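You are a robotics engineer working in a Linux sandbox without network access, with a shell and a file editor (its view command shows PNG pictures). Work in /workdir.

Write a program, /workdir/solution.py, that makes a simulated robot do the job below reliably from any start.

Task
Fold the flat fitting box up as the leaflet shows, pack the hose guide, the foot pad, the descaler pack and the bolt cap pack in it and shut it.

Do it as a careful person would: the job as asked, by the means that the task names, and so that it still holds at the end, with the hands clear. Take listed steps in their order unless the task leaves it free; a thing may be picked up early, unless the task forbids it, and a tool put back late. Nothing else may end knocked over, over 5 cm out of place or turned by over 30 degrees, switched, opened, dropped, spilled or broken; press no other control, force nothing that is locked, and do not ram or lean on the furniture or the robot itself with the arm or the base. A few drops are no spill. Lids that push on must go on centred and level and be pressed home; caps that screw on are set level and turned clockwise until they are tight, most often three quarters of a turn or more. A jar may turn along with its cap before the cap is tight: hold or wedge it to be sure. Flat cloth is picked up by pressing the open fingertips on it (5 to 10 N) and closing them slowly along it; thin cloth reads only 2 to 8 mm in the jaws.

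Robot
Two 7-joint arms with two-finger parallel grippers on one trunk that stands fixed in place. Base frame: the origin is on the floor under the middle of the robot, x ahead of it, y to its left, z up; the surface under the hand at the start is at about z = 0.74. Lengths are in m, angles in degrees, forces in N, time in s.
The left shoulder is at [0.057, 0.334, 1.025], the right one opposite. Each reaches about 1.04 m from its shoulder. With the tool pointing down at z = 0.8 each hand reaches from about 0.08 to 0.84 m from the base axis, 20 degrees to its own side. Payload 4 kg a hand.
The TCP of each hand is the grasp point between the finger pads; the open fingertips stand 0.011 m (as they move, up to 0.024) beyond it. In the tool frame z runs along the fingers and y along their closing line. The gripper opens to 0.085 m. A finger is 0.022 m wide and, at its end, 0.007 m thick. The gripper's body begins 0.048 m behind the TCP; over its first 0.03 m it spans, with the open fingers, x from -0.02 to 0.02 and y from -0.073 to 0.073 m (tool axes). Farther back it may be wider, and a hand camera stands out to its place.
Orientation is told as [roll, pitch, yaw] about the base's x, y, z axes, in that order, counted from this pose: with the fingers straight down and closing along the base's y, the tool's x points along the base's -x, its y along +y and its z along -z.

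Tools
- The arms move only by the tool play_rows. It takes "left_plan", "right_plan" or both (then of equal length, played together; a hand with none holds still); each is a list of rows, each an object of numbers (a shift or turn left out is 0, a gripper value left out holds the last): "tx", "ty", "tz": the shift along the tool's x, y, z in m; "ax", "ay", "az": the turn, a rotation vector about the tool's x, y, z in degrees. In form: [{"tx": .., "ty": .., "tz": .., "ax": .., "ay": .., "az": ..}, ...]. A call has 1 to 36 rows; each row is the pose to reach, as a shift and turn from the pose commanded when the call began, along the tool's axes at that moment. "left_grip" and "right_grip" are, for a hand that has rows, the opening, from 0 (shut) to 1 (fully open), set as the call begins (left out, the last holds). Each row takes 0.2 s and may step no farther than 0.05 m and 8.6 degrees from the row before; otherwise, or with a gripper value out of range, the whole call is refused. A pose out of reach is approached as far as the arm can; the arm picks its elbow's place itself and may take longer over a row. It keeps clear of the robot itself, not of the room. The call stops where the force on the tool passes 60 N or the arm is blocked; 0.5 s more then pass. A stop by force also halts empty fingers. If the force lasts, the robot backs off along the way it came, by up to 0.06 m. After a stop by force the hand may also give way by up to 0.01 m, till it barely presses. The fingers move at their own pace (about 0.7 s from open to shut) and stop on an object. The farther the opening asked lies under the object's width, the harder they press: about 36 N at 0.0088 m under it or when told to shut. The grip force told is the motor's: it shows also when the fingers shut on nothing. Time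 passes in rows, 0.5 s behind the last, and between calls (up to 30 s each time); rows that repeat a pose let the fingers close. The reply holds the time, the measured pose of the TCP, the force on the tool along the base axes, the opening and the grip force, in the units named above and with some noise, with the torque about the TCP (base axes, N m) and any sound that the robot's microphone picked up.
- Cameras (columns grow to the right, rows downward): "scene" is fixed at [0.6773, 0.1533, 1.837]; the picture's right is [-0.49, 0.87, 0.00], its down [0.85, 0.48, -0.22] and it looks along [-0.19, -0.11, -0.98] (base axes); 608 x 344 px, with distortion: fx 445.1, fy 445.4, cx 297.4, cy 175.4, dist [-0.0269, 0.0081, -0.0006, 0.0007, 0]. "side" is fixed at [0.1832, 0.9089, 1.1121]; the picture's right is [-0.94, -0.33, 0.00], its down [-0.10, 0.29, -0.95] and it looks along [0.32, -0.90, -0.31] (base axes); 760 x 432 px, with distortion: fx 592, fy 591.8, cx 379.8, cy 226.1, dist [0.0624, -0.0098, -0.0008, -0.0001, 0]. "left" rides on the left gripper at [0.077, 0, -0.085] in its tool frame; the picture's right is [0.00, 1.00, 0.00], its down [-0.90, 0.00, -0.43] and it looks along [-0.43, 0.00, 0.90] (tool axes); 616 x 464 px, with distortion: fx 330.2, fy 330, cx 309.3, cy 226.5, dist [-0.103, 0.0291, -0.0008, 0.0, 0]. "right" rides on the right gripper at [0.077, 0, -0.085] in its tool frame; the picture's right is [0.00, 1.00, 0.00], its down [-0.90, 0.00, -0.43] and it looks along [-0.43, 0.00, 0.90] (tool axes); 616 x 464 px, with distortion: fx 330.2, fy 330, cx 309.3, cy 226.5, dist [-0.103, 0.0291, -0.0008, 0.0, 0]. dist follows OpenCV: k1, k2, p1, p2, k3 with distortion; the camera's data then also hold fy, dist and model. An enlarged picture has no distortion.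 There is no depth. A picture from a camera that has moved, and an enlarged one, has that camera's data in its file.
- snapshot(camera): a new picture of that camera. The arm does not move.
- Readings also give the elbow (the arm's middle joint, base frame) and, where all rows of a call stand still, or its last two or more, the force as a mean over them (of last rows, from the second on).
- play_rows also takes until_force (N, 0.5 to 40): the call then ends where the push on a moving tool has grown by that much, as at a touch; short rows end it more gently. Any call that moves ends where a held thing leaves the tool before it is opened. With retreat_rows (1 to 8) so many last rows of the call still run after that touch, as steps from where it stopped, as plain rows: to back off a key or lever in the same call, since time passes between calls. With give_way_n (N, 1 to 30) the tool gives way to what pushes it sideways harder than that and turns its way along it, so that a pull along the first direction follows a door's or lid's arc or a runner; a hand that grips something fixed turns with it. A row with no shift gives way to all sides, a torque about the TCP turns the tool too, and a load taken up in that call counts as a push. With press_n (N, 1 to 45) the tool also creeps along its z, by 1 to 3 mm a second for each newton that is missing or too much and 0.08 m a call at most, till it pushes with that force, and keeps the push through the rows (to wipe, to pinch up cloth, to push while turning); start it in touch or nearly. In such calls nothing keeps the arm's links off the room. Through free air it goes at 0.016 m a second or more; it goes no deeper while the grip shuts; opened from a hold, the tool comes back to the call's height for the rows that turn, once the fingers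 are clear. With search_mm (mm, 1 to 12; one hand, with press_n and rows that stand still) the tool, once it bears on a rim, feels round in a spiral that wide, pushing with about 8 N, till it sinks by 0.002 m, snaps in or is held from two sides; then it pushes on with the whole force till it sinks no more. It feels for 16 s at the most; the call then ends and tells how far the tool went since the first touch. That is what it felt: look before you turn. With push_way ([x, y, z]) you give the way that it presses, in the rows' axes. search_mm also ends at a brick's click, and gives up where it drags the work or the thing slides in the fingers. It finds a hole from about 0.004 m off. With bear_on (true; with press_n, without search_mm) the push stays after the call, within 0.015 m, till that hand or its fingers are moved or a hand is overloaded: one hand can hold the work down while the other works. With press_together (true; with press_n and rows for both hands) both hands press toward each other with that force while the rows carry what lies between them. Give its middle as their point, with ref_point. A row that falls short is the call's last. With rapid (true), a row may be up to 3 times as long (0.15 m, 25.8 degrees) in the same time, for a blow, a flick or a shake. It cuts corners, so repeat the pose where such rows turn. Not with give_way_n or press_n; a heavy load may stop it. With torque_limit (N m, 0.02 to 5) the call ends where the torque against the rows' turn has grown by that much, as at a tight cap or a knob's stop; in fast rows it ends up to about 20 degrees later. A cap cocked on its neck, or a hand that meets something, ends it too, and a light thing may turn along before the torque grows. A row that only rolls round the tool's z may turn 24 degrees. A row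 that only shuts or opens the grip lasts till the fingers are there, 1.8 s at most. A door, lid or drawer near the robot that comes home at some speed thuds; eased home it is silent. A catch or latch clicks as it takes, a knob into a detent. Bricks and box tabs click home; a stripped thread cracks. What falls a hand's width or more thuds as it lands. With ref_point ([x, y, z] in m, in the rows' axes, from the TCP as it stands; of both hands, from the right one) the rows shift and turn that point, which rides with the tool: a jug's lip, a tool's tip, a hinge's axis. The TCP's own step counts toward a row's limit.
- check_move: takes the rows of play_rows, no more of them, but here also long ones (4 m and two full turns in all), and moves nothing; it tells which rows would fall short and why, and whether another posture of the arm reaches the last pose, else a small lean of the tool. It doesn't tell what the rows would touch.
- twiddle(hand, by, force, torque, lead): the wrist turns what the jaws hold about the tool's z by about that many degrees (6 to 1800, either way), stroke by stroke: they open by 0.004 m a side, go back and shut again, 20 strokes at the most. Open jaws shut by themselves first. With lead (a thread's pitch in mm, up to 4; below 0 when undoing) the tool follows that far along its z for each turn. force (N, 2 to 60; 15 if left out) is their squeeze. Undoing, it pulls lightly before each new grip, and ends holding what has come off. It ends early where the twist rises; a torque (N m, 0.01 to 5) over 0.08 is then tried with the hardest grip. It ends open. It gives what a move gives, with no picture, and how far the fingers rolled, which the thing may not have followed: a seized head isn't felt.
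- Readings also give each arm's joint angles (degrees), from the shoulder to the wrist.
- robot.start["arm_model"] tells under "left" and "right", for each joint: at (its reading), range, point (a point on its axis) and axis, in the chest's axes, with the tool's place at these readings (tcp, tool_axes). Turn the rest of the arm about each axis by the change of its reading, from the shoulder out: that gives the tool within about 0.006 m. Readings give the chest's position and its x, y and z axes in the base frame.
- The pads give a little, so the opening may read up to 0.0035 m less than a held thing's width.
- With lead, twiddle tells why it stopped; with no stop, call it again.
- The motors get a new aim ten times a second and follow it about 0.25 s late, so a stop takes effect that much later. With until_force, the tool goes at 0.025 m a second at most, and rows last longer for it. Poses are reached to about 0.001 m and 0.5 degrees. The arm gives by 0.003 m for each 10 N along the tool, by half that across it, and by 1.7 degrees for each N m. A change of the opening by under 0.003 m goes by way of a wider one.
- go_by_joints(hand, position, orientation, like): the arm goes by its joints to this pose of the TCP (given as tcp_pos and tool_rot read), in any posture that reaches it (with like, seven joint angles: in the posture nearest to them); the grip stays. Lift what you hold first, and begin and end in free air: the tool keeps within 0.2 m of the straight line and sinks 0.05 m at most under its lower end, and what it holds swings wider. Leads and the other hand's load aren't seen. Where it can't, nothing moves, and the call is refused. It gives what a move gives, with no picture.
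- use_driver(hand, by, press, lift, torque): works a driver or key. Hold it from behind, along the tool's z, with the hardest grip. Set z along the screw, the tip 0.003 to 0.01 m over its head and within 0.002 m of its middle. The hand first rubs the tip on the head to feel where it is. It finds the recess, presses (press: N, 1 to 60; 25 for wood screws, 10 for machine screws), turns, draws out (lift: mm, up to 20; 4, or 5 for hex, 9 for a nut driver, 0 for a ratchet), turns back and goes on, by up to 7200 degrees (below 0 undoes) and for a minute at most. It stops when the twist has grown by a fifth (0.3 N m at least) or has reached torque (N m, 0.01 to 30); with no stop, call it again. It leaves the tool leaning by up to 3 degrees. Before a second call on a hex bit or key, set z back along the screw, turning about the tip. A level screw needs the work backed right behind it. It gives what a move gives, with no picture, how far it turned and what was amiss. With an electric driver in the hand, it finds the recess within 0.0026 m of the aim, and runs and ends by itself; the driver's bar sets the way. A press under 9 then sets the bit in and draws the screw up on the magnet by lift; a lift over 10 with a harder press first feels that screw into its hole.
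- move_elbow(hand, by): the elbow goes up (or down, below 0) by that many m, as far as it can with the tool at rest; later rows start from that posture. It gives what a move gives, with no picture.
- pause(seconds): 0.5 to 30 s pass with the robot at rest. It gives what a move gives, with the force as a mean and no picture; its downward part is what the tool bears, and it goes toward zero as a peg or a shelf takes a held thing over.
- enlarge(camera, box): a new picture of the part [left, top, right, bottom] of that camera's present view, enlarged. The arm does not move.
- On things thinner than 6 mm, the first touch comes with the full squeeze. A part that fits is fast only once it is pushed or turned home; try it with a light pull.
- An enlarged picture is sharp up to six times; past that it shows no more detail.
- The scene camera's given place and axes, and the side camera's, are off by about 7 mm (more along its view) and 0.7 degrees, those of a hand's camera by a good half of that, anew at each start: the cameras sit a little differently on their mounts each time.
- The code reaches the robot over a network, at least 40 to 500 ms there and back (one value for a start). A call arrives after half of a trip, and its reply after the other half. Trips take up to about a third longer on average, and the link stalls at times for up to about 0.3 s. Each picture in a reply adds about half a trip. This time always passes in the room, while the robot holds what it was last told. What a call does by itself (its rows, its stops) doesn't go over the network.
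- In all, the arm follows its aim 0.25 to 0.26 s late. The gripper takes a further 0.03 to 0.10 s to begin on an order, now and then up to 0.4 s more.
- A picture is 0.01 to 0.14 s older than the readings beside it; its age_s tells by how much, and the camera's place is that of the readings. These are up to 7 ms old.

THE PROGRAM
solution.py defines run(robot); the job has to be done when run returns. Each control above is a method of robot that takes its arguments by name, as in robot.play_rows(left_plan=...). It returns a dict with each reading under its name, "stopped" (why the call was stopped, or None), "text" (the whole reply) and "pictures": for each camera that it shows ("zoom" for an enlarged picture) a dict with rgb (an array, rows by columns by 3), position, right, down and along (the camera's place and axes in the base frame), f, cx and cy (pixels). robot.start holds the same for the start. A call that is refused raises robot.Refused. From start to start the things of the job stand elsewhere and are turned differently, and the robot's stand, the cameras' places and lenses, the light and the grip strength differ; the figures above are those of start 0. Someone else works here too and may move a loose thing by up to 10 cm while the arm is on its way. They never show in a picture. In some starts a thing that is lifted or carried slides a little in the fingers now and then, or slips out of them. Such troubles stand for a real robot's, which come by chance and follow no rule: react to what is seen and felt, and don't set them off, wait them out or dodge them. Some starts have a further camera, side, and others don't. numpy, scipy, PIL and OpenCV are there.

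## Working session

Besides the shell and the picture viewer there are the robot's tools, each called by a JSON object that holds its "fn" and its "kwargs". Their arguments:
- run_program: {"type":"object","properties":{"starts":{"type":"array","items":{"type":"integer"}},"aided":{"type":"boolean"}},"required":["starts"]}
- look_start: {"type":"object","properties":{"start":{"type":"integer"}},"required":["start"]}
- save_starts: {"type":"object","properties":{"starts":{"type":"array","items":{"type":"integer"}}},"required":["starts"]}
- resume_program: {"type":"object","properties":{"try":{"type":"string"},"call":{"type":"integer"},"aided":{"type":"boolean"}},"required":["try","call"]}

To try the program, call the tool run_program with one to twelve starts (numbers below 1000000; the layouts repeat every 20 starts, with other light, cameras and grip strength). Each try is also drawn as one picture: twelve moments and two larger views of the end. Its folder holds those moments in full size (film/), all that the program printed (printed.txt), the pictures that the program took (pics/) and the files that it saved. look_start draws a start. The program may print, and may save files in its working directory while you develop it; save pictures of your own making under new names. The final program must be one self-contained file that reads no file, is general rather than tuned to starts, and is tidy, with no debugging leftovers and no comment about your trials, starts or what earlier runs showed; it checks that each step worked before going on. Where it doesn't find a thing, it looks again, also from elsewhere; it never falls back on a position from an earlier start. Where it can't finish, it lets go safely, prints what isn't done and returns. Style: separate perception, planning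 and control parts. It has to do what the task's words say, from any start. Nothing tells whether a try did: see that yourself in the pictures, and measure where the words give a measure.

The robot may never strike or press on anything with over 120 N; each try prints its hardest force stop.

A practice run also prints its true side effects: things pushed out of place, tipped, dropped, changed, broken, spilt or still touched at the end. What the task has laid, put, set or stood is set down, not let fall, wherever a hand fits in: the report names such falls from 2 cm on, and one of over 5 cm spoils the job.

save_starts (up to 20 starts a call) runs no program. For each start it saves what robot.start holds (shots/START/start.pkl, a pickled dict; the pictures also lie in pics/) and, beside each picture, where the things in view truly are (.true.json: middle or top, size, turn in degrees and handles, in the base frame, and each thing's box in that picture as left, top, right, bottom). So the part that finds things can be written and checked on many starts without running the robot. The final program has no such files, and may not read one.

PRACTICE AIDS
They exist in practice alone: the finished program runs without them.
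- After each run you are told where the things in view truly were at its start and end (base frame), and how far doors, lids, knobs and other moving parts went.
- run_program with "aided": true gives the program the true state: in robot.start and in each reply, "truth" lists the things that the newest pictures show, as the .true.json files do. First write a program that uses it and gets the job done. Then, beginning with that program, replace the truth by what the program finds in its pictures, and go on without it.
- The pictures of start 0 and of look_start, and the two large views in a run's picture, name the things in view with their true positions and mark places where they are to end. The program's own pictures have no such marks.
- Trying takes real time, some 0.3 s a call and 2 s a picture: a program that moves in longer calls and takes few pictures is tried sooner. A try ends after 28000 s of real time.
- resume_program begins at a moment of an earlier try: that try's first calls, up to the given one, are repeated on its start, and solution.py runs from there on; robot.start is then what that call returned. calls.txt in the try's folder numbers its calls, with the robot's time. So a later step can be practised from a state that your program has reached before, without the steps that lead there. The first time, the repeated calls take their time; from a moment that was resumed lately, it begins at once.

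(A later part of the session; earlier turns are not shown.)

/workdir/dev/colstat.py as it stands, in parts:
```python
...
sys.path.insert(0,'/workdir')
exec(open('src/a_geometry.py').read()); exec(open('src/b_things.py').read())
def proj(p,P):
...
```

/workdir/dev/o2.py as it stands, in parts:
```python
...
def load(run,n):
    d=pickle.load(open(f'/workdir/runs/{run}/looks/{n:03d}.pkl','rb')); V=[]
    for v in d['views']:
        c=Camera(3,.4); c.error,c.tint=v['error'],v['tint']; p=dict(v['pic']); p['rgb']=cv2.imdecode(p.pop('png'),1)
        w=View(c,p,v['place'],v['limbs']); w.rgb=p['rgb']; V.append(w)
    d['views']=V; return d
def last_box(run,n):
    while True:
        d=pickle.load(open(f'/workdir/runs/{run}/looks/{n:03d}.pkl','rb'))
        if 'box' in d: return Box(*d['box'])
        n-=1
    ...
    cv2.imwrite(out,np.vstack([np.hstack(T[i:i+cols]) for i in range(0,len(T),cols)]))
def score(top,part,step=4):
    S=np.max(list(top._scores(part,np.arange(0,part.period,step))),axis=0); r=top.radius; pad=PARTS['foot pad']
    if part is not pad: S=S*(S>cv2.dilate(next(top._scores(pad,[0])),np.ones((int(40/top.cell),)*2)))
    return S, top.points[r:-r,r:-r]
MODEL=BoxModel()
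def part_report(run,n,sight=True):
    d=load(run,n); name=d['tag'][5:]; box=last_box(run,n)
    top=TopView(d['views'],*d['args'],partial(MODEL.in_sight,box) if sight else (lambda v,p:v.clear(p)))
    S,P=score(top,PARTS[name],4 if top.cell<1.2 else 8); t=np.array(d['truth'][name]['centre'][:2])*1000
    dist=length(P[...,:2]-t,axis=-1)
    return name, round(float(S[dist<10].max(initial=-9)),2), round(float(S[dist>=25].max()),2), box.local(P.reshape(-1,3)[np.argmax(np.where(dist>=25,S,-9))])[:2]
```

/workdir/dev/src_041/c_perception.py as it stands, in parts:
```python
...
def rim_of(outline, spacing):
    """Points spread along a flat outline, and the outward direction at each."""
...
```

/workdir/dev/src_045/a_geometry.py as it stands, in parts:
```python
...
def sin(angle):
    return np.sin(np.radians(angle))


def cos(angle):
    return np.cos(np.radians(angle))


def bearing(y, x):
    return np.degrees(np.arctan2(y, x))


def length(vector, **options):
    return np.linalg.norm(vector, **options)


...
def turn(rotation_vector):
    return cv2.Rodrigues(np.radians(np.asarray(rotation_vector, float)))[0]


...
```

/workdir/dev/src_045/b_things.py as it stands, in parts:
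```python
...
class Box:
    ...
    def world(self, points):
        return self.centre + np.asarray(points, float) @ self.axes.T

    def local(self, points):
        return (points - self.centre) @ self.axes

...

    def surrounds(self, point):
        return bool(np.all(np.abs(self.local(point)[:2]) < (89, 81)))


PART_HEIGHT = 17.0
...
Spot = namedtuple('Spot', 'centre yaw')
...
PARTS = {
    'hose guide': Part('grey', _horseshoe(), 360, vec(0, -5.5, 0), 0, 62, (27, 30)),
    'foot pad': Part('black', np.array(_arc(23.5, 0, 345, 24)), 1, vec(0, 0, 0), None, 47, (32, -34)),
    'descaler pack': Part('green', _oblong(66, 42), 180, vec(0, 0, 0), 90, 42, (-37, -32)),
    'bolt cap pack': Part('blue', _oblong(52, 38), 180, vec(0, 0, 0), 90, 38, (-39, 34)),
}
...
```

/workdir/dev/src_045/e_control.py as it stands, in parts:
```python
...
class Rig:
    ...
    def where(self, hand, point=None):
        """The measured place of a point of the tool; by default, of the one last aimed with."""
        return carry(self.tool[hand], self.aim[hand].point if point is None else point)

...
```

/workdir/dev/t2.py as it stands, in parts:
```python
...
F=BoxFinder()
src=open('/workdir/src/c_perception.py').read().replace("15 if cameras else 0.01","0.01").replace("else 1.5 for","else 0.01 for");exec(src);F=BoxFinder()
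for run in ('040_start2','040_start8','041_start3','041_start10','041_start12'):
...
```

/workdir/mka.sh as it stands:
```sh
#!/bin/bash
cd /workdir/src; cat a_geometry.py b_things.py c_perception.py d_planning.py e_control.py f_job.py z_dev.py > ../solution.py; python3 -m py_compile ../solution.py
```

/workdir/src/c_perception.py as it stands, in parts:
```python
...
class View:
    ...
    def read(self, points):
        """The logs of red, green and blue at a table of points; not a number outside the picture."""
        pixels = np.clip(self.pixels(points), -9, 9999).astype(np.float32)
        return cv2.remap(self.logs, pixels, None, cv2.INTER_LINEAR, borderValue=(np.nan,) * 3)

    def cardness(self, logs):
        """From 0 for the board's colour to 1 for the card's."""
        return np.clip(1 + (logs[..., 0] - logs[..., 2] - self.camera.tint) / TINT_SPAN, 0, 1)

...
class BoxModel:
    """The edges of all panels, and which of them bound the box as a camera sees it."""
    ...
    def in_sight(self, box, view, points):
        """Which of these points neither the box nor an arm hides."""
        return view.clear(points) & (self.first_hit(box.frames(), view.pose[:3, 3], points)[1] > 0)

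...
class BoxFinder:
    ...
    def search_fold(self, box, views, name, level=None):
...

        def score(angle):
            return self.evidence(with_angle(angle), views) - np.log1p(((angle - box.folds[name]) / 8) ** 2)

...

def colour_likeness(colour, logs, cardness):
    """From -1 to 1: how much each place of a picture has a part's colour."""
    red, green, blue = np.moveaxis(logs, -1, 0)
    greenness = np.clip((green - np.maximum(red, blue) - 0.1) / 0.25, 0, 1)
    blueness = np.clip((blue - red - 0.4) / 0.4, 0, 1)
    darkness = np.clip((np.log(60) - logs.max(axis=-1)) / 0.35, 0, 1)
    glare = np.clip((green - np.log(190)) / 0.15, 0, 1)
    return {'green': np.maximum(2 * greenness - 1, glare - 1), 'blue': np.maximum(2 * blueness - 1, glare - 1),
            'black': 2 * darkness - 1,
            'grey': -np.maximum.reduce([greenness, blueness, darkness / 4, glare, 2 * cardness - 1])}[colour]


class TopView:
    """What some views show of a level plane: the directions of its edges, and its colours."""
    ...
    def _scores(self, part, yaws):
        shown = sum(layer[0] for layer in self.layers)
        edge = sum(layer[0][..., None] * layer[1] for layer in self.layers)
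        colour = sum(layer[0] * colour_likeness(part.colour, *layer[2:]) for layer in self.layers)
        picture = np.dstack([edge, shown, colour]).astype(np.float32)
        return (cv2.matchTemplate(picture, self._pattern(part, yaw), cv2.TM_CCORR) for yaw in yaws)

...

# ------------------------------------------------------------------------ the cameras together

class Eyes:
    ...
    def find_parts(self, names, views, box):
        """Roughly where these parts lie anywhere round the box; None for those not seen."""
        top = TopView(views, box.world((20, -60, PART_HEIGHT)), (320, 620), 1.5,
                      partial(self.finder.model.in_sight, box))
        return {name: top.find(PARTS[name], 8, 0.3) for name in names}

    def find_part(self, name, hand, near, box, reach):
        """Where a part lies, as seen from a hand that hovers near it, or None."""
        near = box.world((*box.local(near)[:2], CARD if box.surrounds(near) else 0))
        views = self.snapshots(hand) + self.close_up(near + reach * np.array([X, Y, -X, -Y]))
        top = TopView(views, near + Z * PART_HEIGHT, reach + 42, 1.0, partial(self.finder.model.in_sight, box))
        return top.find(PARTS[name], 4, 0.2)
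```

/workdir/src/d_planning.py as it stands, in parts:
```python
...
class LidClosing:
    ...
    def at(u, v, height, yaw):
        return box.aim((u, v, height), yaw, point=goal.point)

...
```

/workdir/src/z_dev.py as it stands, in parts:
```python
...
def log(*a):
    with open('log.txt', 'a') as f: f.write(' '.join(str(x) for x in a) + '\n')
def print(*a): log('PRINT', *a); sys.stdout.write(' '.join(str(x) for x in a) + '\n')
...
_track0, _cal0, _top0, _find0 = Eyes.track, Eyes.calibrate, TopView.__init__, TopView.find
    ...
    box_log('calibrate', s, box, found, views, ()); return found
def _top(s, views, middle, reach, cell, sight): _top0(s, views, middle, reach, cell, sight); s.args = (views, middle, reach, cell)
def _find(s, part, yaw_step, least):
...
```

```bash
cd /workdir; cat > dev/t10.py <<'E'
exec(open('/workdir/dev/o2.py').read())
pad=PARTS['foot pad']
for r in sorted(glob.glob('/workdir/runs/04[259]*')):
    L=[l.split() for l in open(r+'/log.txt') if l.startswith('  PART') and ('hose' in l or 'foot' in l)]; r=r.split('/')[-1]
    for l in L:
        n=int(l[1]); d=load(r,n); name=d['tag'][5:]; box=last_box(r,n)
        top=TopView(d['views'],*d['args'],partial(MODEL.in_sight,box)); rr=top.radius; P=top.points[rr:-rr,rr:-rr]
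        PS=next(top._scores(pad,[0])); D=cv2.dilate(PS,np.ones((int(40/top.cell),)*2))
        S=PS if name=='foot pad' else np.max(list(top._scores(PARTS[name],np.arange(0,360,8))),axis=0)
        t=np.array(d['truth'][name]['centre'][:2])*1000; dist=length(P[...,:2]-t,axis=-1)
        it=np.argmax(np.where(dist<10,S,-9)); jf=np.argmax(np.where(dist>=25,S,-9))
        tp=np.array(d['truth']['foot pad']['centre'][:2])*1000
        print(r[-7:],n,name[:4],'wide' if top.cell>1.2 else 'box ' if box.surrounds(np.r_[t,0]) else 'hov ', f'true {S.ravel()[it]:.2f} (pad {D.ravel()[it]:.2f}) false {S.ravel()[jf]:.2f} (pad {D.ravel()[jf]:.2f}) at',box.local(P.reshape(-1,3)[jf])[:2],'d to pad %.0f'%length(P.reshape(-1,3)[jf][:2]-tp),flush=True)
E
time python3 dev/t10.py
```

```text
start10 2 hose wide true 2.30 (pad -0.65) false 1.21 (pad 8.15) at [  6.1 263.2] d to pad 4
start10 3 foot wide true 8.15 (pad 8.15) false 1.60 (pad 1.60) at [-261.8  186.6] d to pad 276
start10 33 hose hov  true 1.07 (pad -0.36) false 0.24 (pad 1.21) at [ 25.1 260.2] d to pad 10
start10 35 hose hov  true 0.53 (pad 0.15) false 0.22 (pad 1.18) at [ 23.3 254.5] d to pad 11
start10 36 hose hov  true 0.99 (pad -0.37) false 0.02 (pad 0.01) at [305.4 366.2] d to pad 307
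start10 38 hose box  true 0.75 (pad -0.40) false -0.14 (pad -0.28) at [60.  65.2] d to pad 203
start10 39 foot hov  true 2.01 (pad 2.01) false 0.46 (pad 1.20) at [ -6.6 285.4] d to pad 32
start10 41 foot box  true 1.61 (pad 1.61) false 0.46 (pad 0.46) at [ 62.  -64.1] d to pad 43
start38 2 hose wide true 3.36 (pad -1.41) false 1.34 (pad 7.88) at [-93.8 334.9] d to pad 11
start38 3 foot wide true 7.88 (pad 7.88) false 1.88 (pad 1.88) at [-225.4  346.6] d to pad 131
tart102 2 hose wide true 2.02 (pad -0.83) false 1.14 (pad 4.13) at [-140.7  244.4] d to pad 6
tart102 3 foot wide true 4.13 (pad 4.13) false 0.00 (pad 0.00) at [187.5 507. ] d to pad 425
tart102 33 hose hov  true 0.82 (pad -0.17) false -0.01 (pad -0.32) at [238.4 226.2] d to pad 389
tart102 35 hose box  true 0.46 (pad 0.84) false -0.18 (pad 0.47) at [65.4 56.6] d to pad 284
tart102 36 foot hov  true 1.75 (pad 1.75) false 0.34 (pad 0.34) at [-261.2  294.4] d to pad 124
tart102 38 foot box  true 1.38 (pad 1.38) false 0.52 (pad 0.52) at [ 71.8 -59.8] d to pad 46
tart105 2 hose wide true 3.97 (pad 0.94) false 1.17 (pad 6.98) at [-125.2  288.9] d to pad 11
tart105 3 foot wide true 6.98 (pad 6.98) false 2.58 (pad 2.58) at [-245.2 -166. ] d to pad 479
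tart105 36 hose hov  true 0.91 (pad -0.04) false 0.22 (pad 1.35) at [-122.1  287.3] d to pad 8
tart105 38 hose box  true 0.61 (pad 0.55) false -0.15 (pad 0.35) at [63.5 64.1] d to pad 297
tart105 39 foot hov  true 1.81 (pad 1.81) false 0.72 (pad 0.72) at [-157.8  397.4] d to pad 108
tart105 41 foot box  true 1.37 (pad 1.37) false 0.45 (pad 1.37) at [ 54.4 -48. ] d to pad 26
tart108 2 hose wide true 2.96 (pad -0.05) false 1.18 (pad 5.61) at [-140.4  246.7] d to pad 7
tart108 3 foot wide true 5.61 (pad 5.61) false 1.44 (pad 1.44) at [-234.     5.2] d to pad 257
tart108 39 hose hov  true 1.03 (pad 0.24) false -0.19 (pad -0.65) at [181.3 306.3] d to pad 335
tart108 41 hose box  true 0.51 (pad 0.60) false -0.17 (pad 0.01) at [ 9.5 76.2] d to pad 237
tart108 42 foot hov  true 1.64 (pad 1.64) false 0.13 (pad 0.13) at [-104.2  334.8] d to pad 92
tart108 44 foot box  true 1.13 (pad 1.13) false 0.40 (pad 0.40) at [ 67.9 -76.7] d to pad 59
tart119 2 hose wide true 2.85 (pad 0.06) false 0.62 (pad 4.00) at [-58.2 298.9] d to pad 11
tart119 3 foot wide true 4.00 (pad 4.00) false 2.22 (pad 2.22) at [-250.5  -55. ] d to pad 412
tart100 2 hose wide true 2.49 (pad -0.68) false 1.07 (pad 5.65) at [-14.5 321.3] d to pad 6
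tart100 3 foot wide true 5.65 (pad 5.65) false -0.24 (pad -0.24) at [162.8 406.6] d to pad 191
tart100 34 hose hov  true 0.76 (pad 0.05) false 0.27 (pad 1.69) at [ -2.5 316.2] d to pad 9
tart100 36 hose box  true 0.67 (pad 0.10) false -0.10 (pad -0.08) at [69.7 73.1] d to pad 259
tart100 37 foot hov  true 1.85 (pad 1.85) false 0.02 (pad 0.02) at [ 54.7 414.6] d to pad 113
tart100 39 foot box  true 1.31 (pad 1.31) false 0.45 (pad 0.86) at [ 59.4 -28.7] d to pad 27
tart101 2 hose wide true 3.64 (pad 1.60) false 0.61 (pad 1.75) at [132.3 239.4] d to pad 7
tart101 3 foot wide true 1.75 (pad 1.75) false 1.60 (pad 1.60) at [-43.1 265.1] d to pad 181
tart101 34 hose hov  true 0.68 (pad -0.54) false 0.03 (pad -0.64) at [-73.6 328.9] d to pad 230
tart101 36 hose box  true 0.46 (pad 0.80) false -0.16 (pad 0.30) at [57.6 64.1] d to pad 192
tart101 37 foot hov  true 1.28 (pad 1.28) false 0.21 (pad 0.21) at [183.4 340.1] d to pad 112
tart101 39 foot hov  true 1.37 (pad 1.37) false 0.25 (pad 0.25) at [187.5 345.5] d to pad 110
tart101 40 foot hov  true 1.01 (pad 1.01) false 0.35 (pad 0.35) at [279.5 345.7] d to pad 122
tart101 42 foot box  true 1.13 (pad 1.13) false 0.66 (pad 0.66) at [ 49.8 -74.4] d to pad 44
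tart103 2 hose wide true 0.97 (pad -0.08) false 1.21 (pad 7.77) at [ 17.8 275.5] d to pad 3
tart103 3 foot wide true 7.77 (pad 7.77) false 0.60 (pad 0.60) at [-215.4 -210.8] d to pad 542
tart103 34 hose hov  true -0.41 (pad -1.14) false 0.21 (pad 2.15) at [ 18.8 266.9] d to pad 8
tart103 36 hose hov  true -0.26 (pad -0.63) false 0.24 (pad 2.00) at [ 24.6 258.1] d to pad 9
tart103 38 hose hov  true -0.37 (pad -1.13) false 0.23 (pad 2.15) at [ 19.7 261. ] d to pad 7
tart103 40 hose hov  true -0.29 (pad -0.80) false 0.22 (pad 1.97) at [ 17.8 255.2] d to pad 6
tart103 42 hose hov  true -0.11 (pad -0.34) false 0.28 (pad 2.07) at [ 15.4 255.2] d to pad 7
tart104 2 hose wide true 1.79 (pad -0.35) false 0.29 (pad 3.96) at [ 38.3 357.1] d to pad 17
tart104 3 foot wide true 3.96 (pad 3.96) false 0.84 (pad 0.84) at [-269.9  312.6] d to pad 316
tart104 34 hose hov  true 0.90 (pad -0.11) false 0.01 (pad 0.01) at [ 29.8 329.2] d to pad 46
tart104 36 hose box  true 0.84 (pad -0.01) false -0.31 (pad -0.55) at [67.2 19.9] d to pad 348
tart104 37 foot hov  true 1.64 (pad 1.64) false 0.25 (pad 0.25) at [ 99.7 475.3] d to pad 117
tart104 39 foot box  true 1.76 (pad 1.76) false 0.10 (pad 0.10) at [ 66.4 -70.7] d to pad 52
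tart106 2 hose wide true 3.50 (pad -1.11) false 1.26 (pad 5.88) at [-115.   289.2] d to pad 10
tart106 3 foot wide true 5.88 (pad 5.88) false 1.99 (pad 1.99) at [-251.4  -98.5] d to pad 418
tart106 34 hose hov  true 0.42 (pad -0.08) false 0.12 (pad 1.11) at [-125.2  289.1] d to pad 7
tart106 36 hose box  true 0.55 (pad 0.29) false -0.14 (pad 0.11) at [69.5 72.8] d to pad 294
tart106 37 foot hov  true 0.90 (pad 0.90) false 0.43 (pad 0.43) at [-102.   388.2] d to pad 94
tart106 39 foot box  true 1.10 (pad 1.10) false 0.20 (pad 0.20) at [ 63.5 -74.1] d to pad 55
tart107 2 hose wide true 3.35 (pad -1.04) false 0.97 (pad 8.25) at [ 46.4 319.8] d to pad 3
tart107 3 foot wide true 8.25 (pad 8.25) false 2.10 (pad 2.10) at [-238.1 -122.5] d to pad 524
tart107 34 hose hov  true 0.66 (pad -0.18) false -0.07 (pad -0.27) at [-115.2  293.2] d to pad 170
tart107 36 hose box  true 0.82 (pad 0.05) false -0.15 (pad 0.06) at [68.3 73.1] d to pad 240
tart107 37 foot hov  true 1.95 (pad 1.95) false 0.28 (pad 0.28) at [109. 416.] d to pad 117
tart107 39 foot box  true 1.75 (pad 1.75) false 0.77 (pad 0.77) at [ 56.7 -75.5] d to pad 48
real	2m23.112s
user	2m48.464s
sys	0m7.177s
```

```bash
cd /workdir; cat > dev/t11.py <<'E'
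exec(open('/workdir/dev/o2.py').read())
pad=PARTS['foot pad']; rows=[]
for r,n in (('045_start105',3),('049_start101',3)):
    d=load(r,n); box=last_box(r,n)
    top=TopView(d['views'],*d['args'],partial(MODEL.in_sight,box)); rr=top.radius
    PS=next(top._scores(pad,[0])); PS=np.pad(PS,rr)
    sh=sum(l[0] for l in top.layers); im=sum(l[0][...,None]*np.exp(l[2]) for l in top.layers)/np.maximum(sh,1)[...,None]
    rows+=[np.clip(im[...,::-1],0,255).astype(np.uint8), cv2.applyColorMap(np.clip(PS*30+100,0,255).astype(np.uint8),cv2.COLORMAP_JET)]
cv2.imwrite('/workdir/dev/v.png',np.hstack(rows))
import json
for k in range(20):
    T=json.load(open(glob.glob(f'/workdir/shots/{k}/pics/*scene*.true.json')[0])); T=T if isinstance(T,list) else T.get('things',T)
    print(k,[(t['name'][:4],np.round(t.get('centre',[0,0])[:2],2).tolist()) for t in T if t['name'] in PARTS or t['name']=='flat fitting box'])
E
python3 dev/t11.py
```

```text
0 [('flat', [0.54, 0.11]), ('hose', [0.64, 0.36]), ('foot', [0.52, 0.44]), ('desc', [0.62, -0.37]), ('bolt', [0.46, -0.36])]
1 [('flat', [0.55, 0.1]), ('hose', [0.5, 0.37]), ('foot', [0.68, 0.34]), ('desc', [0.65, -0.28]), ('bolt', [0.47, -0.37])]
2 [('flat', [0.59, 0.11]), ('hose', [0.74, 0.3]), ('foot', [0.46, 0.36]), ('desc', [0.68, -0.33]), ('bolt', [0.44, -0.36])]
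3 [('flat', [0.52, 0.1]), ('hose', [0.68, 0.4]), ('foot', [0.55, 0.38]), ('desc', [0.65, -0.33]), ('bolt', [0.41, -0.34])]
4 [('flat', [0.45, 0.0]), ('hose', [0.6, 0.23]), ('foot', [0.52, 0.38]), ('desc', [0.32, -0.46]), ('bolt', [0.4, -0.38])]
5 [('flat', [0.51, 0.1]), ('hose', [0.51, 0.34]), ('foot', [0.42, 0.41]), ('desc', [0.5, -0.38]), ('bolt', [0.61, -0.33])]
6 [('flat', [0.45, 0.16]), ('hose', [0.29, 0.37]), ('foot', [0.31, 0.45]), ('desc', [0.48, -0.31]), ('bolt', [0.38, -0.22])]
7 [('flat', [0.48, 0.09]), ('hose', [0.33, 0.36]), ('foot', [0.51, 0.41]), ('desc', [0.61, -0.34]), ('bolt', [0.34, -0.25])]
8 [('flat', [0.49, -0.05]), ('hose', [0.6, 0.26]), ('foot', [0.33, 0.19]), ('desc', [0.66, -0.46]), ('bolt', [0.46, -0.5])]
9 [('flat', [0.45, 0.15]), ('hose', [0.49, 0.43]), ('foot', [0.58, 0.44]), ('desc', [0.51, -0.29]), ('bolt', [0.32, -0.32])]
10 [('flat', [0.46, 0.21]), ('hose', [0.59, 0.43]), ('foot', [0.47, 0.47]), ('desc', [0.45, -0.17]), ('bolt', [0.58, -0.19])]
11 [('flat', [0.43, 0.2]), ('hose', [0.56, 0.54]), ('foot', [0.29, 0.42]), ('desc', [0.52, -0.24]), ('bolt', [0.3, -0.16])]
12 [('flat', [0.57, 0.07]), ('hose', [0.63, 0.33]), ('foot', [0.5, 0.36]), ('desc', [0.61, -0.32]), ('bolt', [0.46, -0.35])]
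13 [('flat', [0.44, 0.04]), ('hose', [0.55, 0.38]), ('foot', [0.37, 0.39]), ('desc', [0.31, -0.35]), ('bolt', [0.34, -0.45])]
14 [('flat', [0.5, 0.08]), ('hose', [0.57, 0.38]), ('foot', [0.44, 0.34]), ('desc', [0.64, -0.36]), ('bolt', [0.36, -0.32])]
15 [('flat', [0.42, 0.16]), ('hose', [0.38, 0.47]), ('foot', [0.28, 0.44]), ('desc', [0.59, -0.27]), ('bolt', [0.32, -0.25])]
16 [('flat', [0.43, 0.07]), ('hose', [0.56, 0.28]), ('foot', [0.45, 0.41]), ('desc', [0.46, -0.38]), ('bolt', [0.55, -0.31])]
17 [('flat', [0.49, 0.02]), ('hose', [0.52, 0.39]), ('foot', [0.38, 0.32]), ('desc', [0.59, -0.35]), ('bolt', [0.52, -0.48])]
18 [('flat', [0.44, 0.06]), ('hose', [0.41, 0.3]), ('foot', [0.33, 0.4]), ('desc', [0.42, -0.44]), ('bolt', [0.37, -0.35])]
19 [('flat', [0.46, 0.12]), ('hose', [0.55, 0.35]), ('foot', [0.41, 0.43]), ('desc', [0.58, -0.26]), ('bolt', [0.37, -0.27])]
```

View /workdir/dev/v.png

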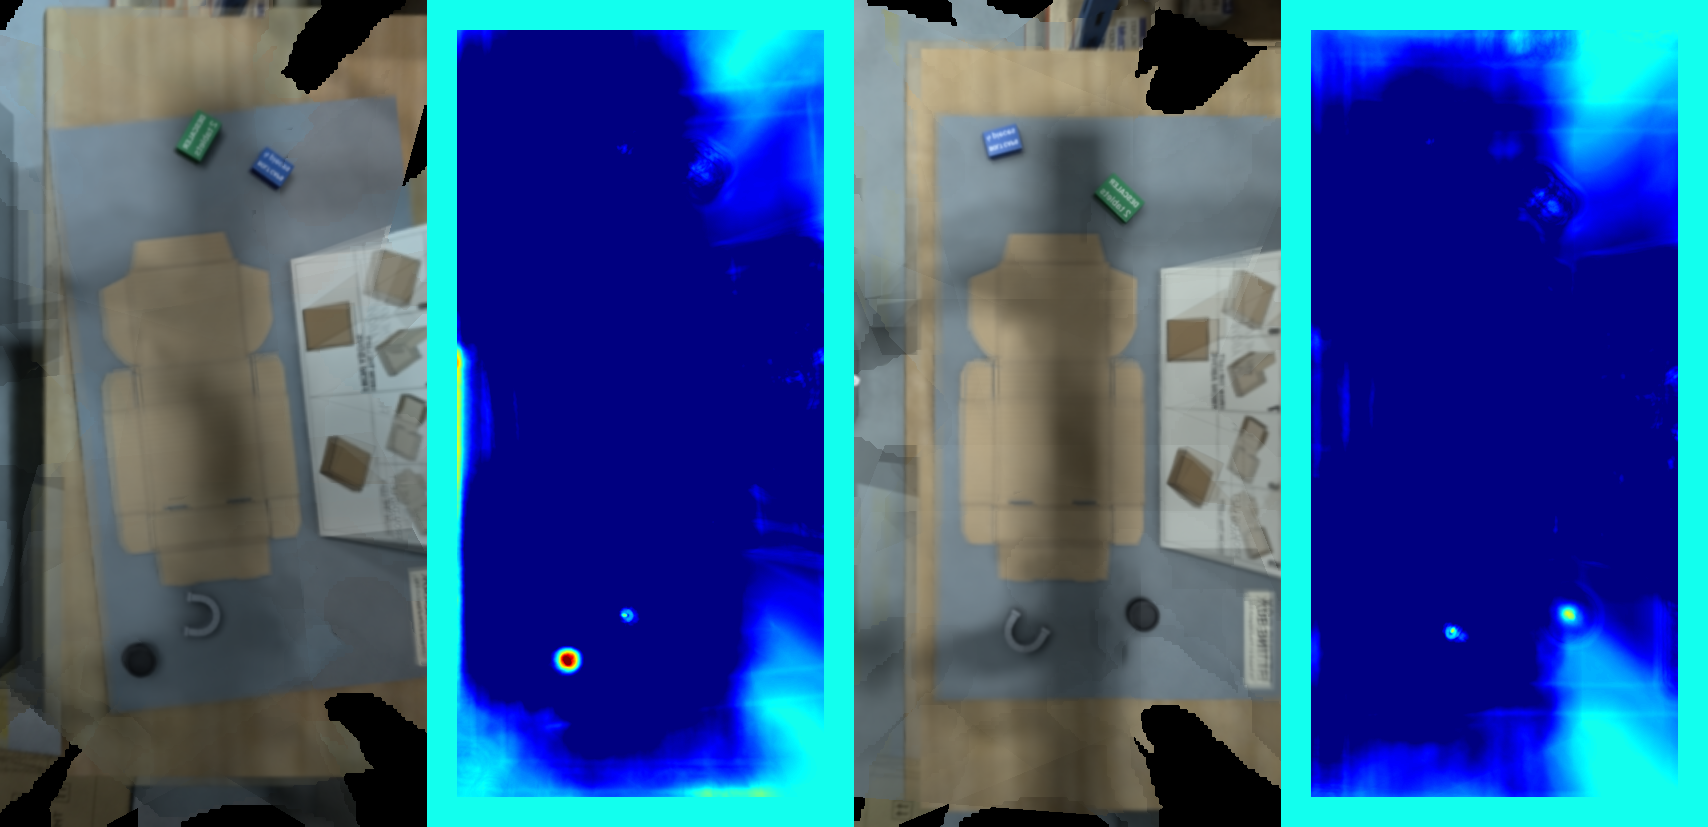

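```bash
cd /workdir; python3 - <<'E'
p='src/c_perception.py'; s=open(p).read()
a=s.index('def colour_likeness'); b=s.index('# ------------------------------------------------------------------------ the cameras together')
new='''def colour_likeness(logs, cardness, shown):
    """For each colour of a part: how much each place of a picture has it, from -1 to 1."""
    red, green, blue = np.moveaxis(logs, -1, 0)
    light = logs.max(axis=-1)
    greenness = np.clip((green - np.maximum(red, blue) - 0.1) / 0.25, 0, 1)
    blueness = np.clip((blue - red - 0.4) / 0.4, 0, 1)
    darkness = np.clip((np.median(light[shown > 0]) - 0.4 - light) / 0.35, 0, 1)
    glare = np.clip((green - np.log(190)) / 0.15, 0, 1)
    return {'green': np.maximum(2 * greenness - 1, glare - 1), 'blue': np.maximum(2 * blueness - 1, glare - 1),
            'black': 2 * darkness - 1,
            'grey': -np.maximum.reduce([greenness, blueness, darkness / 4, glare, 2 * cardness - 1])}


class TopView:
    """What some views show of a level plane: the directions of its edges, and its colours."""

    def __init__(self, views, middle, reach, cell, box, model):
        self.cell, self.radius, self.box = cell, int(36 / cell) + 6, box
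        xs, ys = (np.arange(-half, half + 0.1, cell) for half in np.broadcast_to(reach, 2))
        self.points = middle + np.stack([*np.meshgrid(xs, ys), np.zeros((len(ys), len(xs)))], axis=-1)
        self.edges = np.zeros(self.points.shape)
        self.colours = {part.colour: np.zeros(self.points.shape[:2]) for part in PARTS.values()}
        for view in views:
            logs, sparse = view.read(self.points), self.points[::4, ::4]
            clear = model.in_sight(box, view, sparse.reshape(-1, 3)).reshape(sparse.shape[:2]).astype(np.uint8)
            shown = np.isfinite(logs[..., 0]) & (cv2.resize(clear, (len(xs), len(ys))) > 0)
            shown = cv2.erode(shown.astype(np.uint8), np.ones((5, 5)))
            if shown.any():
                self._add(view, np.nan_to_num(logs), shown)

    def _add(self, view, logs, shown):
        smooth = cv2.GaussianBlur(logs, (0, 0), 0.8)
        dx, dy = (cv2.Sobel(smooth, -1, *order, scale=1 / 8) for order in ((1, 0), (0, 1)))
        edge = np.stack([np.mean(dx * dx - dy * dy, axis=-1), np.mean(2 * dx * dy, axis=-1)], axis=-1)
        edge /= np.mean(dx * dx + dy * dy, axis=-1, keepdims=True) + 0.025 ** 2
        self.edges += np.dstack([shown[..., None] * edge, shown])
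        for colour, likeness in colour_likeness(logs, view.cardness(logs), shown).items():
            self.colours[colour] += shown * likeness

    def find(self, part, yaw_step, least):
        """Where the part's top fits best, or None if it nowhere scores as much as `least`."""
        places = self.points[self.radius:-self.radius, self.radius:-self.radius] - Z * PART_HEIGHT
        bar = -np.inf
        if part is PARTS['hose guide']:
            # The foot pad's rim passes for the guide's bow. In the box, shadows pass for the pad.
            pad = cv2.dilate(self._scores(PARTS['foot pad'], 0), np.ones((int(40 / self.cell),) * 2))
            bar = np.where(self.box.surrounds(places), bar, pad)
        best = None
        for yaw in np.arange(0, part.period, yaw_step):
            scores = self._scores(part, yaw)
            _, score, _, (column, row) = cv2.minMaxLoc(scores * (scores > bar))
            if score > least:
                least, best = score, Spot(places[row, column], yaw)
        return best

    def _scores(self, part, yaw):
        """Rewards edges along the outline, and the colour within it but not round it. Seeing neither costs."""
        outline = part.outline @ turn(Z * yaw)[:2, :2].T / self.cell + self.radius
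        points, out = rim_of(outline, 0.5)
        pattern = np.zeros((2 * self.radius + 1, 2 * self.radius + 1, 4), np.float32)
        angle = 2 * bearing(out[:, 1], out[:, 0])
        columns, rows = np.round(points[:, :2]).astype(int).T
        np.add.at(pattern, (rows, columns), np.c_[cos(angle), sin(angle), -0.3 + 0 * angle, 0 * angle] / len(angle))
        inside = cv2.fillPoly(np.zeros(pattern.shape[:2], np.uint8), [np.round(outline).astype(np.int32)], 1)
        around = 1 - inside
        pattern[..., 3] = 0.6 * inside / inside.sum() - 0.25 * around / around.sum()
        picture = np.dstack([self.edges, self.colours[part.colour]]).astype(np.float32)
        return cv2.matchTemplate(picture, pattern, cv2.TM_CCORR)


'''
s=s[:a]+new+s[b:]
s=s.replace('''        top = TopView(views, box.world((20, -60, PART_HEIGHT)), (320, 620), 1.5,
                      partial(self.finder.model.in_sight, box))
''','''        top = TopView(views, box.world((20, -60, PART_HEIGHT)), (320, 620), 1.5, box, self.finder.model)
''')
s=s.replace("reach + 42, 1.0, partial(self.finder.model.in_sight, box))","reach + 42, 1.0, box, self.finder.model)")
open(p,'w').write(s)
p='src/b_things.py'; s=open(p).read()
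s=s.replace('''    def surrounds(self, point):
        return bool(np.all(np.abs(self.local(point)[:2]) < (89, 81)))''','''    def surrounds(self, points):
        return np.all(np.abs(self.local(points)[..., :2]) < (89, 81), axis=-1)''')
open(p,'w').write(s)
p='src/z_dev.py'; s=open(p).read()
s=s.replace("def _top(s, views, middle, reach, cell, sight): _top0(s, views, middle, reach, cell, sight);","def _top(s, views, middle, reach, cell, *more): _top0(s, views, middle, reach, cell, *more);")
open(p,'w').write(s)
p='dev/o2.py'; s=open(p).read()
a=s.index('def score(')
s=s[:a]+'''def score(top,part,step=4):
    S=np.max([top._scores(part,y) for y in np.arange(0,part.period,step)],axis=0); r=top.radius; pad=PARTS['foot pad']; P=top.points[r:-r,r:-r]
    if part is PARTS['hose guide']: S=S*(S>np.where(top.box.surrounds(P),-9,cv2.dilate(top._scores(pad,0),np.ones((int(40/top.cell),)*2))))
    return S, P
MODEL=BoxModel()
def part_report(run,n,step=8):
    d=load(run,n); name=d['tag'][5:]; box=last_box(run,n)
    top=TopView(d['views'],*d['args'],box,MODEL)
    S,P=score(top,PARTS[name],step); t=np.array(d['truth'][name]['centre'][:2])*1000
    dist=length(P[...,:2]-t,axis=-1)
    return name, round(float(S[dist<10].max(initial=-9)),2), round(float(S[dist>=25].max()),2), box.local(P.reshape(-1,3)[np.argmax(np.where(dist>=25,S,-9))])[:2], dist.ravel()[np.argmax(S)]
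'''
open(p,'w').write(s)
E
cat > dev/t9.py <<'E'
exec(open('/workdir/dev/o2.py').read())
cv2.setNumThreads(1)
for r in sorted(glob.glob('/workdir/runs/'+sys.argv[1]+'*'))[int(sys.argv[2])::2]:
    L=[l.split() for l in open(r+'/log.txt') if l.startswith('  PART')]; r=r.split('/')[-1]; o=r[-3:]
    for l in L:
        x=part_report(r,int(l[1])); o+=f' {x[0][0]}{l[1]}:{x[1]:.1f}/{x[2]:.1f}'+(f'!{x[4]:.0f}' if x[4]>4 else '')
    print(o,flush=True)
E
export OMP_NUM_THREADS=1 OPENBLAS_NUM_THREADS=1; time (python3 dev/t9.py '04[259]' 0 > /tmp/a0 & python3 dev/t9.py '04[259]' 1 > /tmp/a1; wait); cat /tmp/a0 /tmp/a1
```

```text
t10 h2:2.3/0.2 f3:8.7/2.3!5 d4:6.3/0.3 b5:3.6/0.3 h33:1.1/-0.0 h35:0.0/0.0!138 h36:1.0/0.0 h38:1.1/-0.0 f39:2.4/1.0 f41:2.0/0.6 d42:1.7/0.3 d44:1.6/0.4 b45:2.0/0.2 b47:1.7/0.4
102 h2:2.0/0.3 f3:9.0/0.7 d4:3.4/0.6 b5:2.0/0.2 h33:0.8/0.0 h35:0.8/-0.1 f36:2.3/0.7 f38:1.6/0.3 d39:1.8/0.2 d41:1.2/0.4 b42:1.4/0.1 b44:0.4/0.1
108 h2:3.0/0.1 f3:8.6/1.8!4 d4:4.6/0.4 b5:5.4/0.4 h39:1.1/-0.0 h41:0.8/-0.1 f42:2.1/0.3 f44:1.3/0.4 d45:1.2/0.2 d47:1.1/0.2 d49:1.8/0.6 b50:1.1/0.1 b52:-9.0/0.2!114 b54:1.4/0.7 b56:1.9/1.0
100 h2:0.0/0.4!228 f3:7.2/3.2!6 d4:6.2/1.6 b5:2.5/0.1 h34:0.8/0.0 h36:1.0/-0.0 f37:2.5/0.1!4 f39:1.5/0.5!5 d40:1.2/0.3 d42:1.3/0.4 b43:1.1/0.1 b45:1.3/0.2 b46:1.1/0.3 b48:1.4/0.2
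103 h2:1.0/0.2 f3:8.6/1.9!5 d4:2.7/0.5 b5:3.1/0.8 h34:-9.0/-0.0!166 h36:-9.0/-0.0!249 h38:-9.0/-0.0!171 h40:-9.0/-0.0!175 h42:-9.0/0.0!47
106 h2:3.9/0.2 f3:7.8/2.3!6 d4:3.5/0.7 b5:2.6/0.6 h34:0.5/0.1 h36:0.8/-0.1 f37:1.2/0.5!5 f39:1.4/0.2 d40:1.3/0.1 d42:1.0/0.2 b43:1.2/0.1 b45:1.0/0.3
t38 h2:3.4/0.5 f3:10.6/2.2!4 d4:4.6/0.2 b5:4.6/0.2
105 h2:4.1/0.6 f3:9.2/3.8!4 d4:5.5/0.2 b5:4.3/0.6!7 h36:0.9/0.0 h38:1.0/-0.1 f39:2.4/0.7 f41:1.6/0.4 d42:1.8/0.2 d44:-9.0/0.4!25 d45:1.1/0.2 d46:1.4/0.2 d48:1.6/0.3 b49:1.7/-0.0 b51:1.6/0.4
119 h2:2.9/0.4 f3:5.2/3.0!7 d4:6.1/0.6 b5:2.0/0.7
101 h2:0.0/0.2!507 f3:4.3/4.9!181 d4:3.2/0.3 b5:5.4/0.9 h34:0.7/0.1 h36:0.8/-0.1 f37:1.3/0.3 f39:1.7/0.4!5 f40:1.5/0.4 f42:1.3/0.6!7 d43:1.2/0.1 d45:1.0/0.2 b46:1.9/0.1 b48:1.0/0.3
104 h2:1.8/0.3 f3:5.0/1.4 d4:6.7/0.7 b5:5.6/0.3 h34:0.9/-0.0 h36:1.2/-0.2 f37:2.2/0.4 f39:2.2/0.3 d40:2.1/0.3 d42:1.6/0.2 b43:1.6/0.2 b45:0.9/0.3
107 h2:3.4/0.2 f3:9.1/2.4 d4:6.0/1.2 b5:4.9/0.2 h34:0.7/-0.0 h36:1.2/-0.1 f37:2.5/0.5 f39:2.1/0.8 d40:2.1/0.4 d42:1.7/0.3 b43:1.4/0.1 b45:1.4/0.3
real	2m47.181s
user	4m34.392s
sys	0m21.658s
```

```bash
cd /workdir; cat > dev/t12.py <<'E'
exec(open('/workdir/dev/o2.py').read())
cv2.setNumThreads(1)
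# brightness of pad, guide, guide's hollow relative to local median
for r in sorted(glob.glob('/workdir/runs/04[259]*')):
    d=load(r.split('/')[-1],2); o=r[-3:]
    for name in ('foot pad','hose guide'):
        t=d['truth'][name]; c=np.r_[np.array(t['centre'][:2])*1000,766]
        xs=np.arange(-45,46,1.5); G=c+np.stack([*np.meshgrid(xs,xs),np.zeros((len(xs),)*2)],-1); rad=length(G[...,:2]-c[:2],axis=-1)
        vals=[]
        for v in d['views']:
            L=v.read(G).max(-1)
            if np.isfinite(L).all() and v.clear(G[::6,::6].reshape(-1,3)).all():
                vals.append((np.median(L),np.median(L[rad<18])-np.median(L),np.percentile(L,10)-np.median(L)))
        vals=np.array(vals); o+=f' | {name[:4]} n{len(vals)} ref {np.exp(np.median(vals[:,0])):.0f} in '+' '.join(f'{x:.2f}' for x in np.percentile(vals[:,1],(0,50,100)))+f' p10 {np.median(vals[:,2]):.2f}'
    print(o,flush=True)
E
python3 dev/t12.py
```

```text
t10 | foot n6 ref 60 in -1.40 -1.11 -0.94 p10 -1.12 | hose n2 ref 112 in -0.16 -0.16 -0.15 p10 -0.22
t38 | foot n7 ref 84 in -1.19 -1.12 -0.81 p10 -1.15 | hose n6 ref 84 in -0.21 -0.08 -0.06 p10 -0.20
102 | foot n5 ref 75 in -0.72 -0.57 -0.37 p10 -0.59 | hose n3 ref 118 in -0.12 -0.08 -0.07 p10 -0.23
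105 | foot n6 ref 78 in -1.28 -1.19 -0.77 p10 -1.22 | hose n8 ref 69 in -0.30 -0.27 -0.20 p10 -0.27
108 | foot n3 ref 102 in -0.81 -0.80 -0.73 p10 -0.83 | hose n3 ref 72 in -0.13 -0.10 -0.10 p10 -0.22
119 | foot n4 ref 69 in -1.35 -1.21 -0.41 p10 -1.31 | hose n3 ref 70 in -0.21 -0.18 -0.09 p10 -0.22
100 | foot n4 ref 86 in -0.96 -0.87 -0.84 p10 -0.98 | hose n1 ref 94 in -0.18 -0.18 -0.18 p10 -0.25
101 | foot n1 ref 117 in -0.60 -0.60 -0.60 p10 -0.65 | hose n6 ref 79 in -0.41 -0.33 -0.10 p10 -0.42
103 | foot n6 ref 53 in -1.40 -1.30 -1.19 p10 -1.32 | hose n1 ref 75 in -0.21 -0.21 -0.21 p10 -0.32
104 | foot n3 ref 79 in -1.36 -1.21 -1.12 p10 -1.29 | hose n1 ref 112 in -0.06 -0.06 -0.06 p10 -0.15
106 | foot n4 ref 78 in -0.97 -0.80 -0.74 p10 -0.79 | hose n4 ref 102 in -0.14 -0.04 -0.03 p10 -0.12
107 | foot n5 ref 61 in -1.42 -1.32 -1.24 p10 -1.34 | hose n6 ref 103 in -0.18 -0.15 -0.12 p10 -0.25
```

```bash
cd /workdir; python3 - <<'E'
p='src/c_perception.py'; s=open(p).read()
s=s.replace("def colour_likeness(logs, cardness, shown):","def colour_likeness(logs, cardness, cell):")
s=s.replace('''    light = logs.max(axis=-1)
''','''    light = logs.max(axis=-1)
    light_around = cv2.medianBlur((40 * light).astype(np.uint8), 2 * int(45 / cell) + 1) / 40
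''')
s=s.replace("np.clip((np.median(light[shown > 0]) - 0.4 - light) / 0.35, 0, 1)","np.clip((light_around - light - 0.3) / 0.35, 0, 1)")
s=s.replace("view.cardness(logs), shown).items()","view.cardness(logs), self.cell).items()")
open(p,'w').write(s)
E
export OMP_NUM_THREADS=1 OPENBLAS_NUM_THREADS=1; time (python3 dev/t9.py '04[259]' 0 > /tmp/a0 & python3 dev/t9.py '04[259]' 1 > /tmp/a1; wait); cat /tmp/a0 /tmp/a1
```

```text
t10 h2:2.3/0.2 f3:10.4/1.4!5 d4:6.3/0.3 b5:3.6/0.3 h33:1.1/0.0 h35:0.5/0.0 h36:1.0/0.0 h38:1.1/-0.1 f39:2.5/0.2 f41:2.0/0.2 d42:1.7/0.3 d44:1.6/0.4 b45:2.0/0.2 b47:1.7/0.4
102 h2:2.0/0.3 f3:8.4/0.2 d4:3.4/0.6 b5:2.0/0.2 h33:0.8/0.0 h35:0.9/-0.1 f36:2.3/0.6!5 f38:1.7/0.0 d39:1.8/0.2 d41:1.2/0.4 b42:1.4/0.1 b44:0.4/0.1
108 h2:3.0/0.1 f3:9.0/0.4!4 d4:4.6/0.4 b5:5.4/0.4 h39:1.0/-0.0 h41:0.9/-0.1 f42:2.1/0.1 f44:1.4/0.1 d45:1.2/0.2 d47:1.1/0.2 d49:1.8/0.6 b50:1.1/0.1 b52:-9.0/0.2!114 b54:1.4/0.7 b56:1.9/1.0
100 h2:2.5/0.4 f3:7.3/0.4!6 d4:6.2/1.6 b5:2.5/0.1 h34:0.8/0.0 h36:1.0/-0.0 f37:2.5/0.1!6 f39:1.5/0.3!5 d40:1.2/0.3 d42:1.3/0.4 b43:1.1/0.1 b45:1.3/0.2 b46:1.1/0.3 b48:1.4/0.2
103 h2:1.0/0.2 f3:9.9/1.3!5 d4:2.7/0.5 b5:3.1/0.8 h34:-9.0/-0.0!167 h36:-9.0/-0.0!249 h38:-9.0/-0.0!174 h40:-9.0/-0.0!175 h42:-9.0/0.0!47
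106 h2:3.9/0.5 f3:8.2/1.3!6 d4:3.5/0.7 b5:2.6/0.6 h34:0.5/0.0 h36:0.8/-0.1 f37:1.2/0.2!5 f39:1.4/0.1 d40:1.3/0.1 d42:1.0/0.2 b43:1.2/0.1 b45:1.0/0.3
t38 h2:3.4/0.4 f3:10.7/0.2!4 d4:4.6/0.2 b5:4.6/0.2
105 h2:4.0/0.6 f3:9.3/2.3!4 d4:5.5/0.2 b5:4.3/0.6!7 h36:0.9/0.1 h38:1.0/-0.1 f39:2.4/0.2 f41:1.8/-0.1 d42:1.8/0.2 d44:-9.0/0.4!25 d45:1.1/0.2 d46:1.4/0.2 d48:1.6/0.3 b49:1.7/-0.0 b51:1.6/0.4
119 h2:2.9/0.4 f3:5.0/3.1!7 d4:6.1/0.6 b5:2.0/0.7
101 h2:3.7/0.2 f3:3.7/1.1!6 d4:3.2/0.3 b5:5.4/0.9 h34:0.7/0.1 h36:0.8/-0.1 f37:1.1/0.3 f39:1.8/0.3!5 f40:0.9/0.4 f42:1.4/-0.0 d43:1.2/0.1 d45:1.0/0.2 b46:1.9/0.1 b48:1.0/0.3
104 h2:1.8/0.4 f3:5.2/1.2 d4:6.7/0.7 b5:5.6/0.3 h34:0.9/-0.0 h36:1.2/-0.1 f37:2.2/0.2 f39:2.2/0.1 d40:2.1/0.3 d42:1.6/0.2 b43:1.6/0.2 b45:0.9/0.3
107 h2:3.4/0.2 f3:10.5/0.8 d4:6.0/1.2 b5:4.9/0.2 h34:0.7/-0.0 h36:1.2/-0.1 f37:2.5/0.3 f39:2.2/0.0 d40:2.1/0.4 d42:1.7/0.3 b43:1.4/0.1 b45:1.4/0.3
real	2m34.347s
user	4m25.234s
sys	0m21.676s
```

```bash
cd /workdir; ./mka.sh; ls hack.py resume.txt 2>&1; grep -h "PART.*foot" runs/049_start10[06]/log.txt
```

```text
ls: cannot access 'hack.py': No such file or directory
ls: cannot access 'resume.txt': No such file or directory
  PART 3 foot pad [-10. 320. 0.] 0 | true [-10. 326. -0.] 99.0 tilt 0
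  PART 37 foot pad [-9. 315. 0.] 0 | true [-7. 321. -0.] 99.0 tilt 0
  PART 39 foot pad [31. -34. 3.] 0 | true [32. -29. 3.] 84.0 tilt 0
  PART 3 foot pad [-116. 294. 0.] 0 | true [-120. 298. -1.] 122.0 tilt 0
  PART 37 foot pad [-120. 291. 0.] 0 | true [-122. 296. -1.] 122.0 tilt 0
  PART 39 foot pad [33. -32. 3.] 0 | true [32. -29. 2.] 106.0 tilt 0
```

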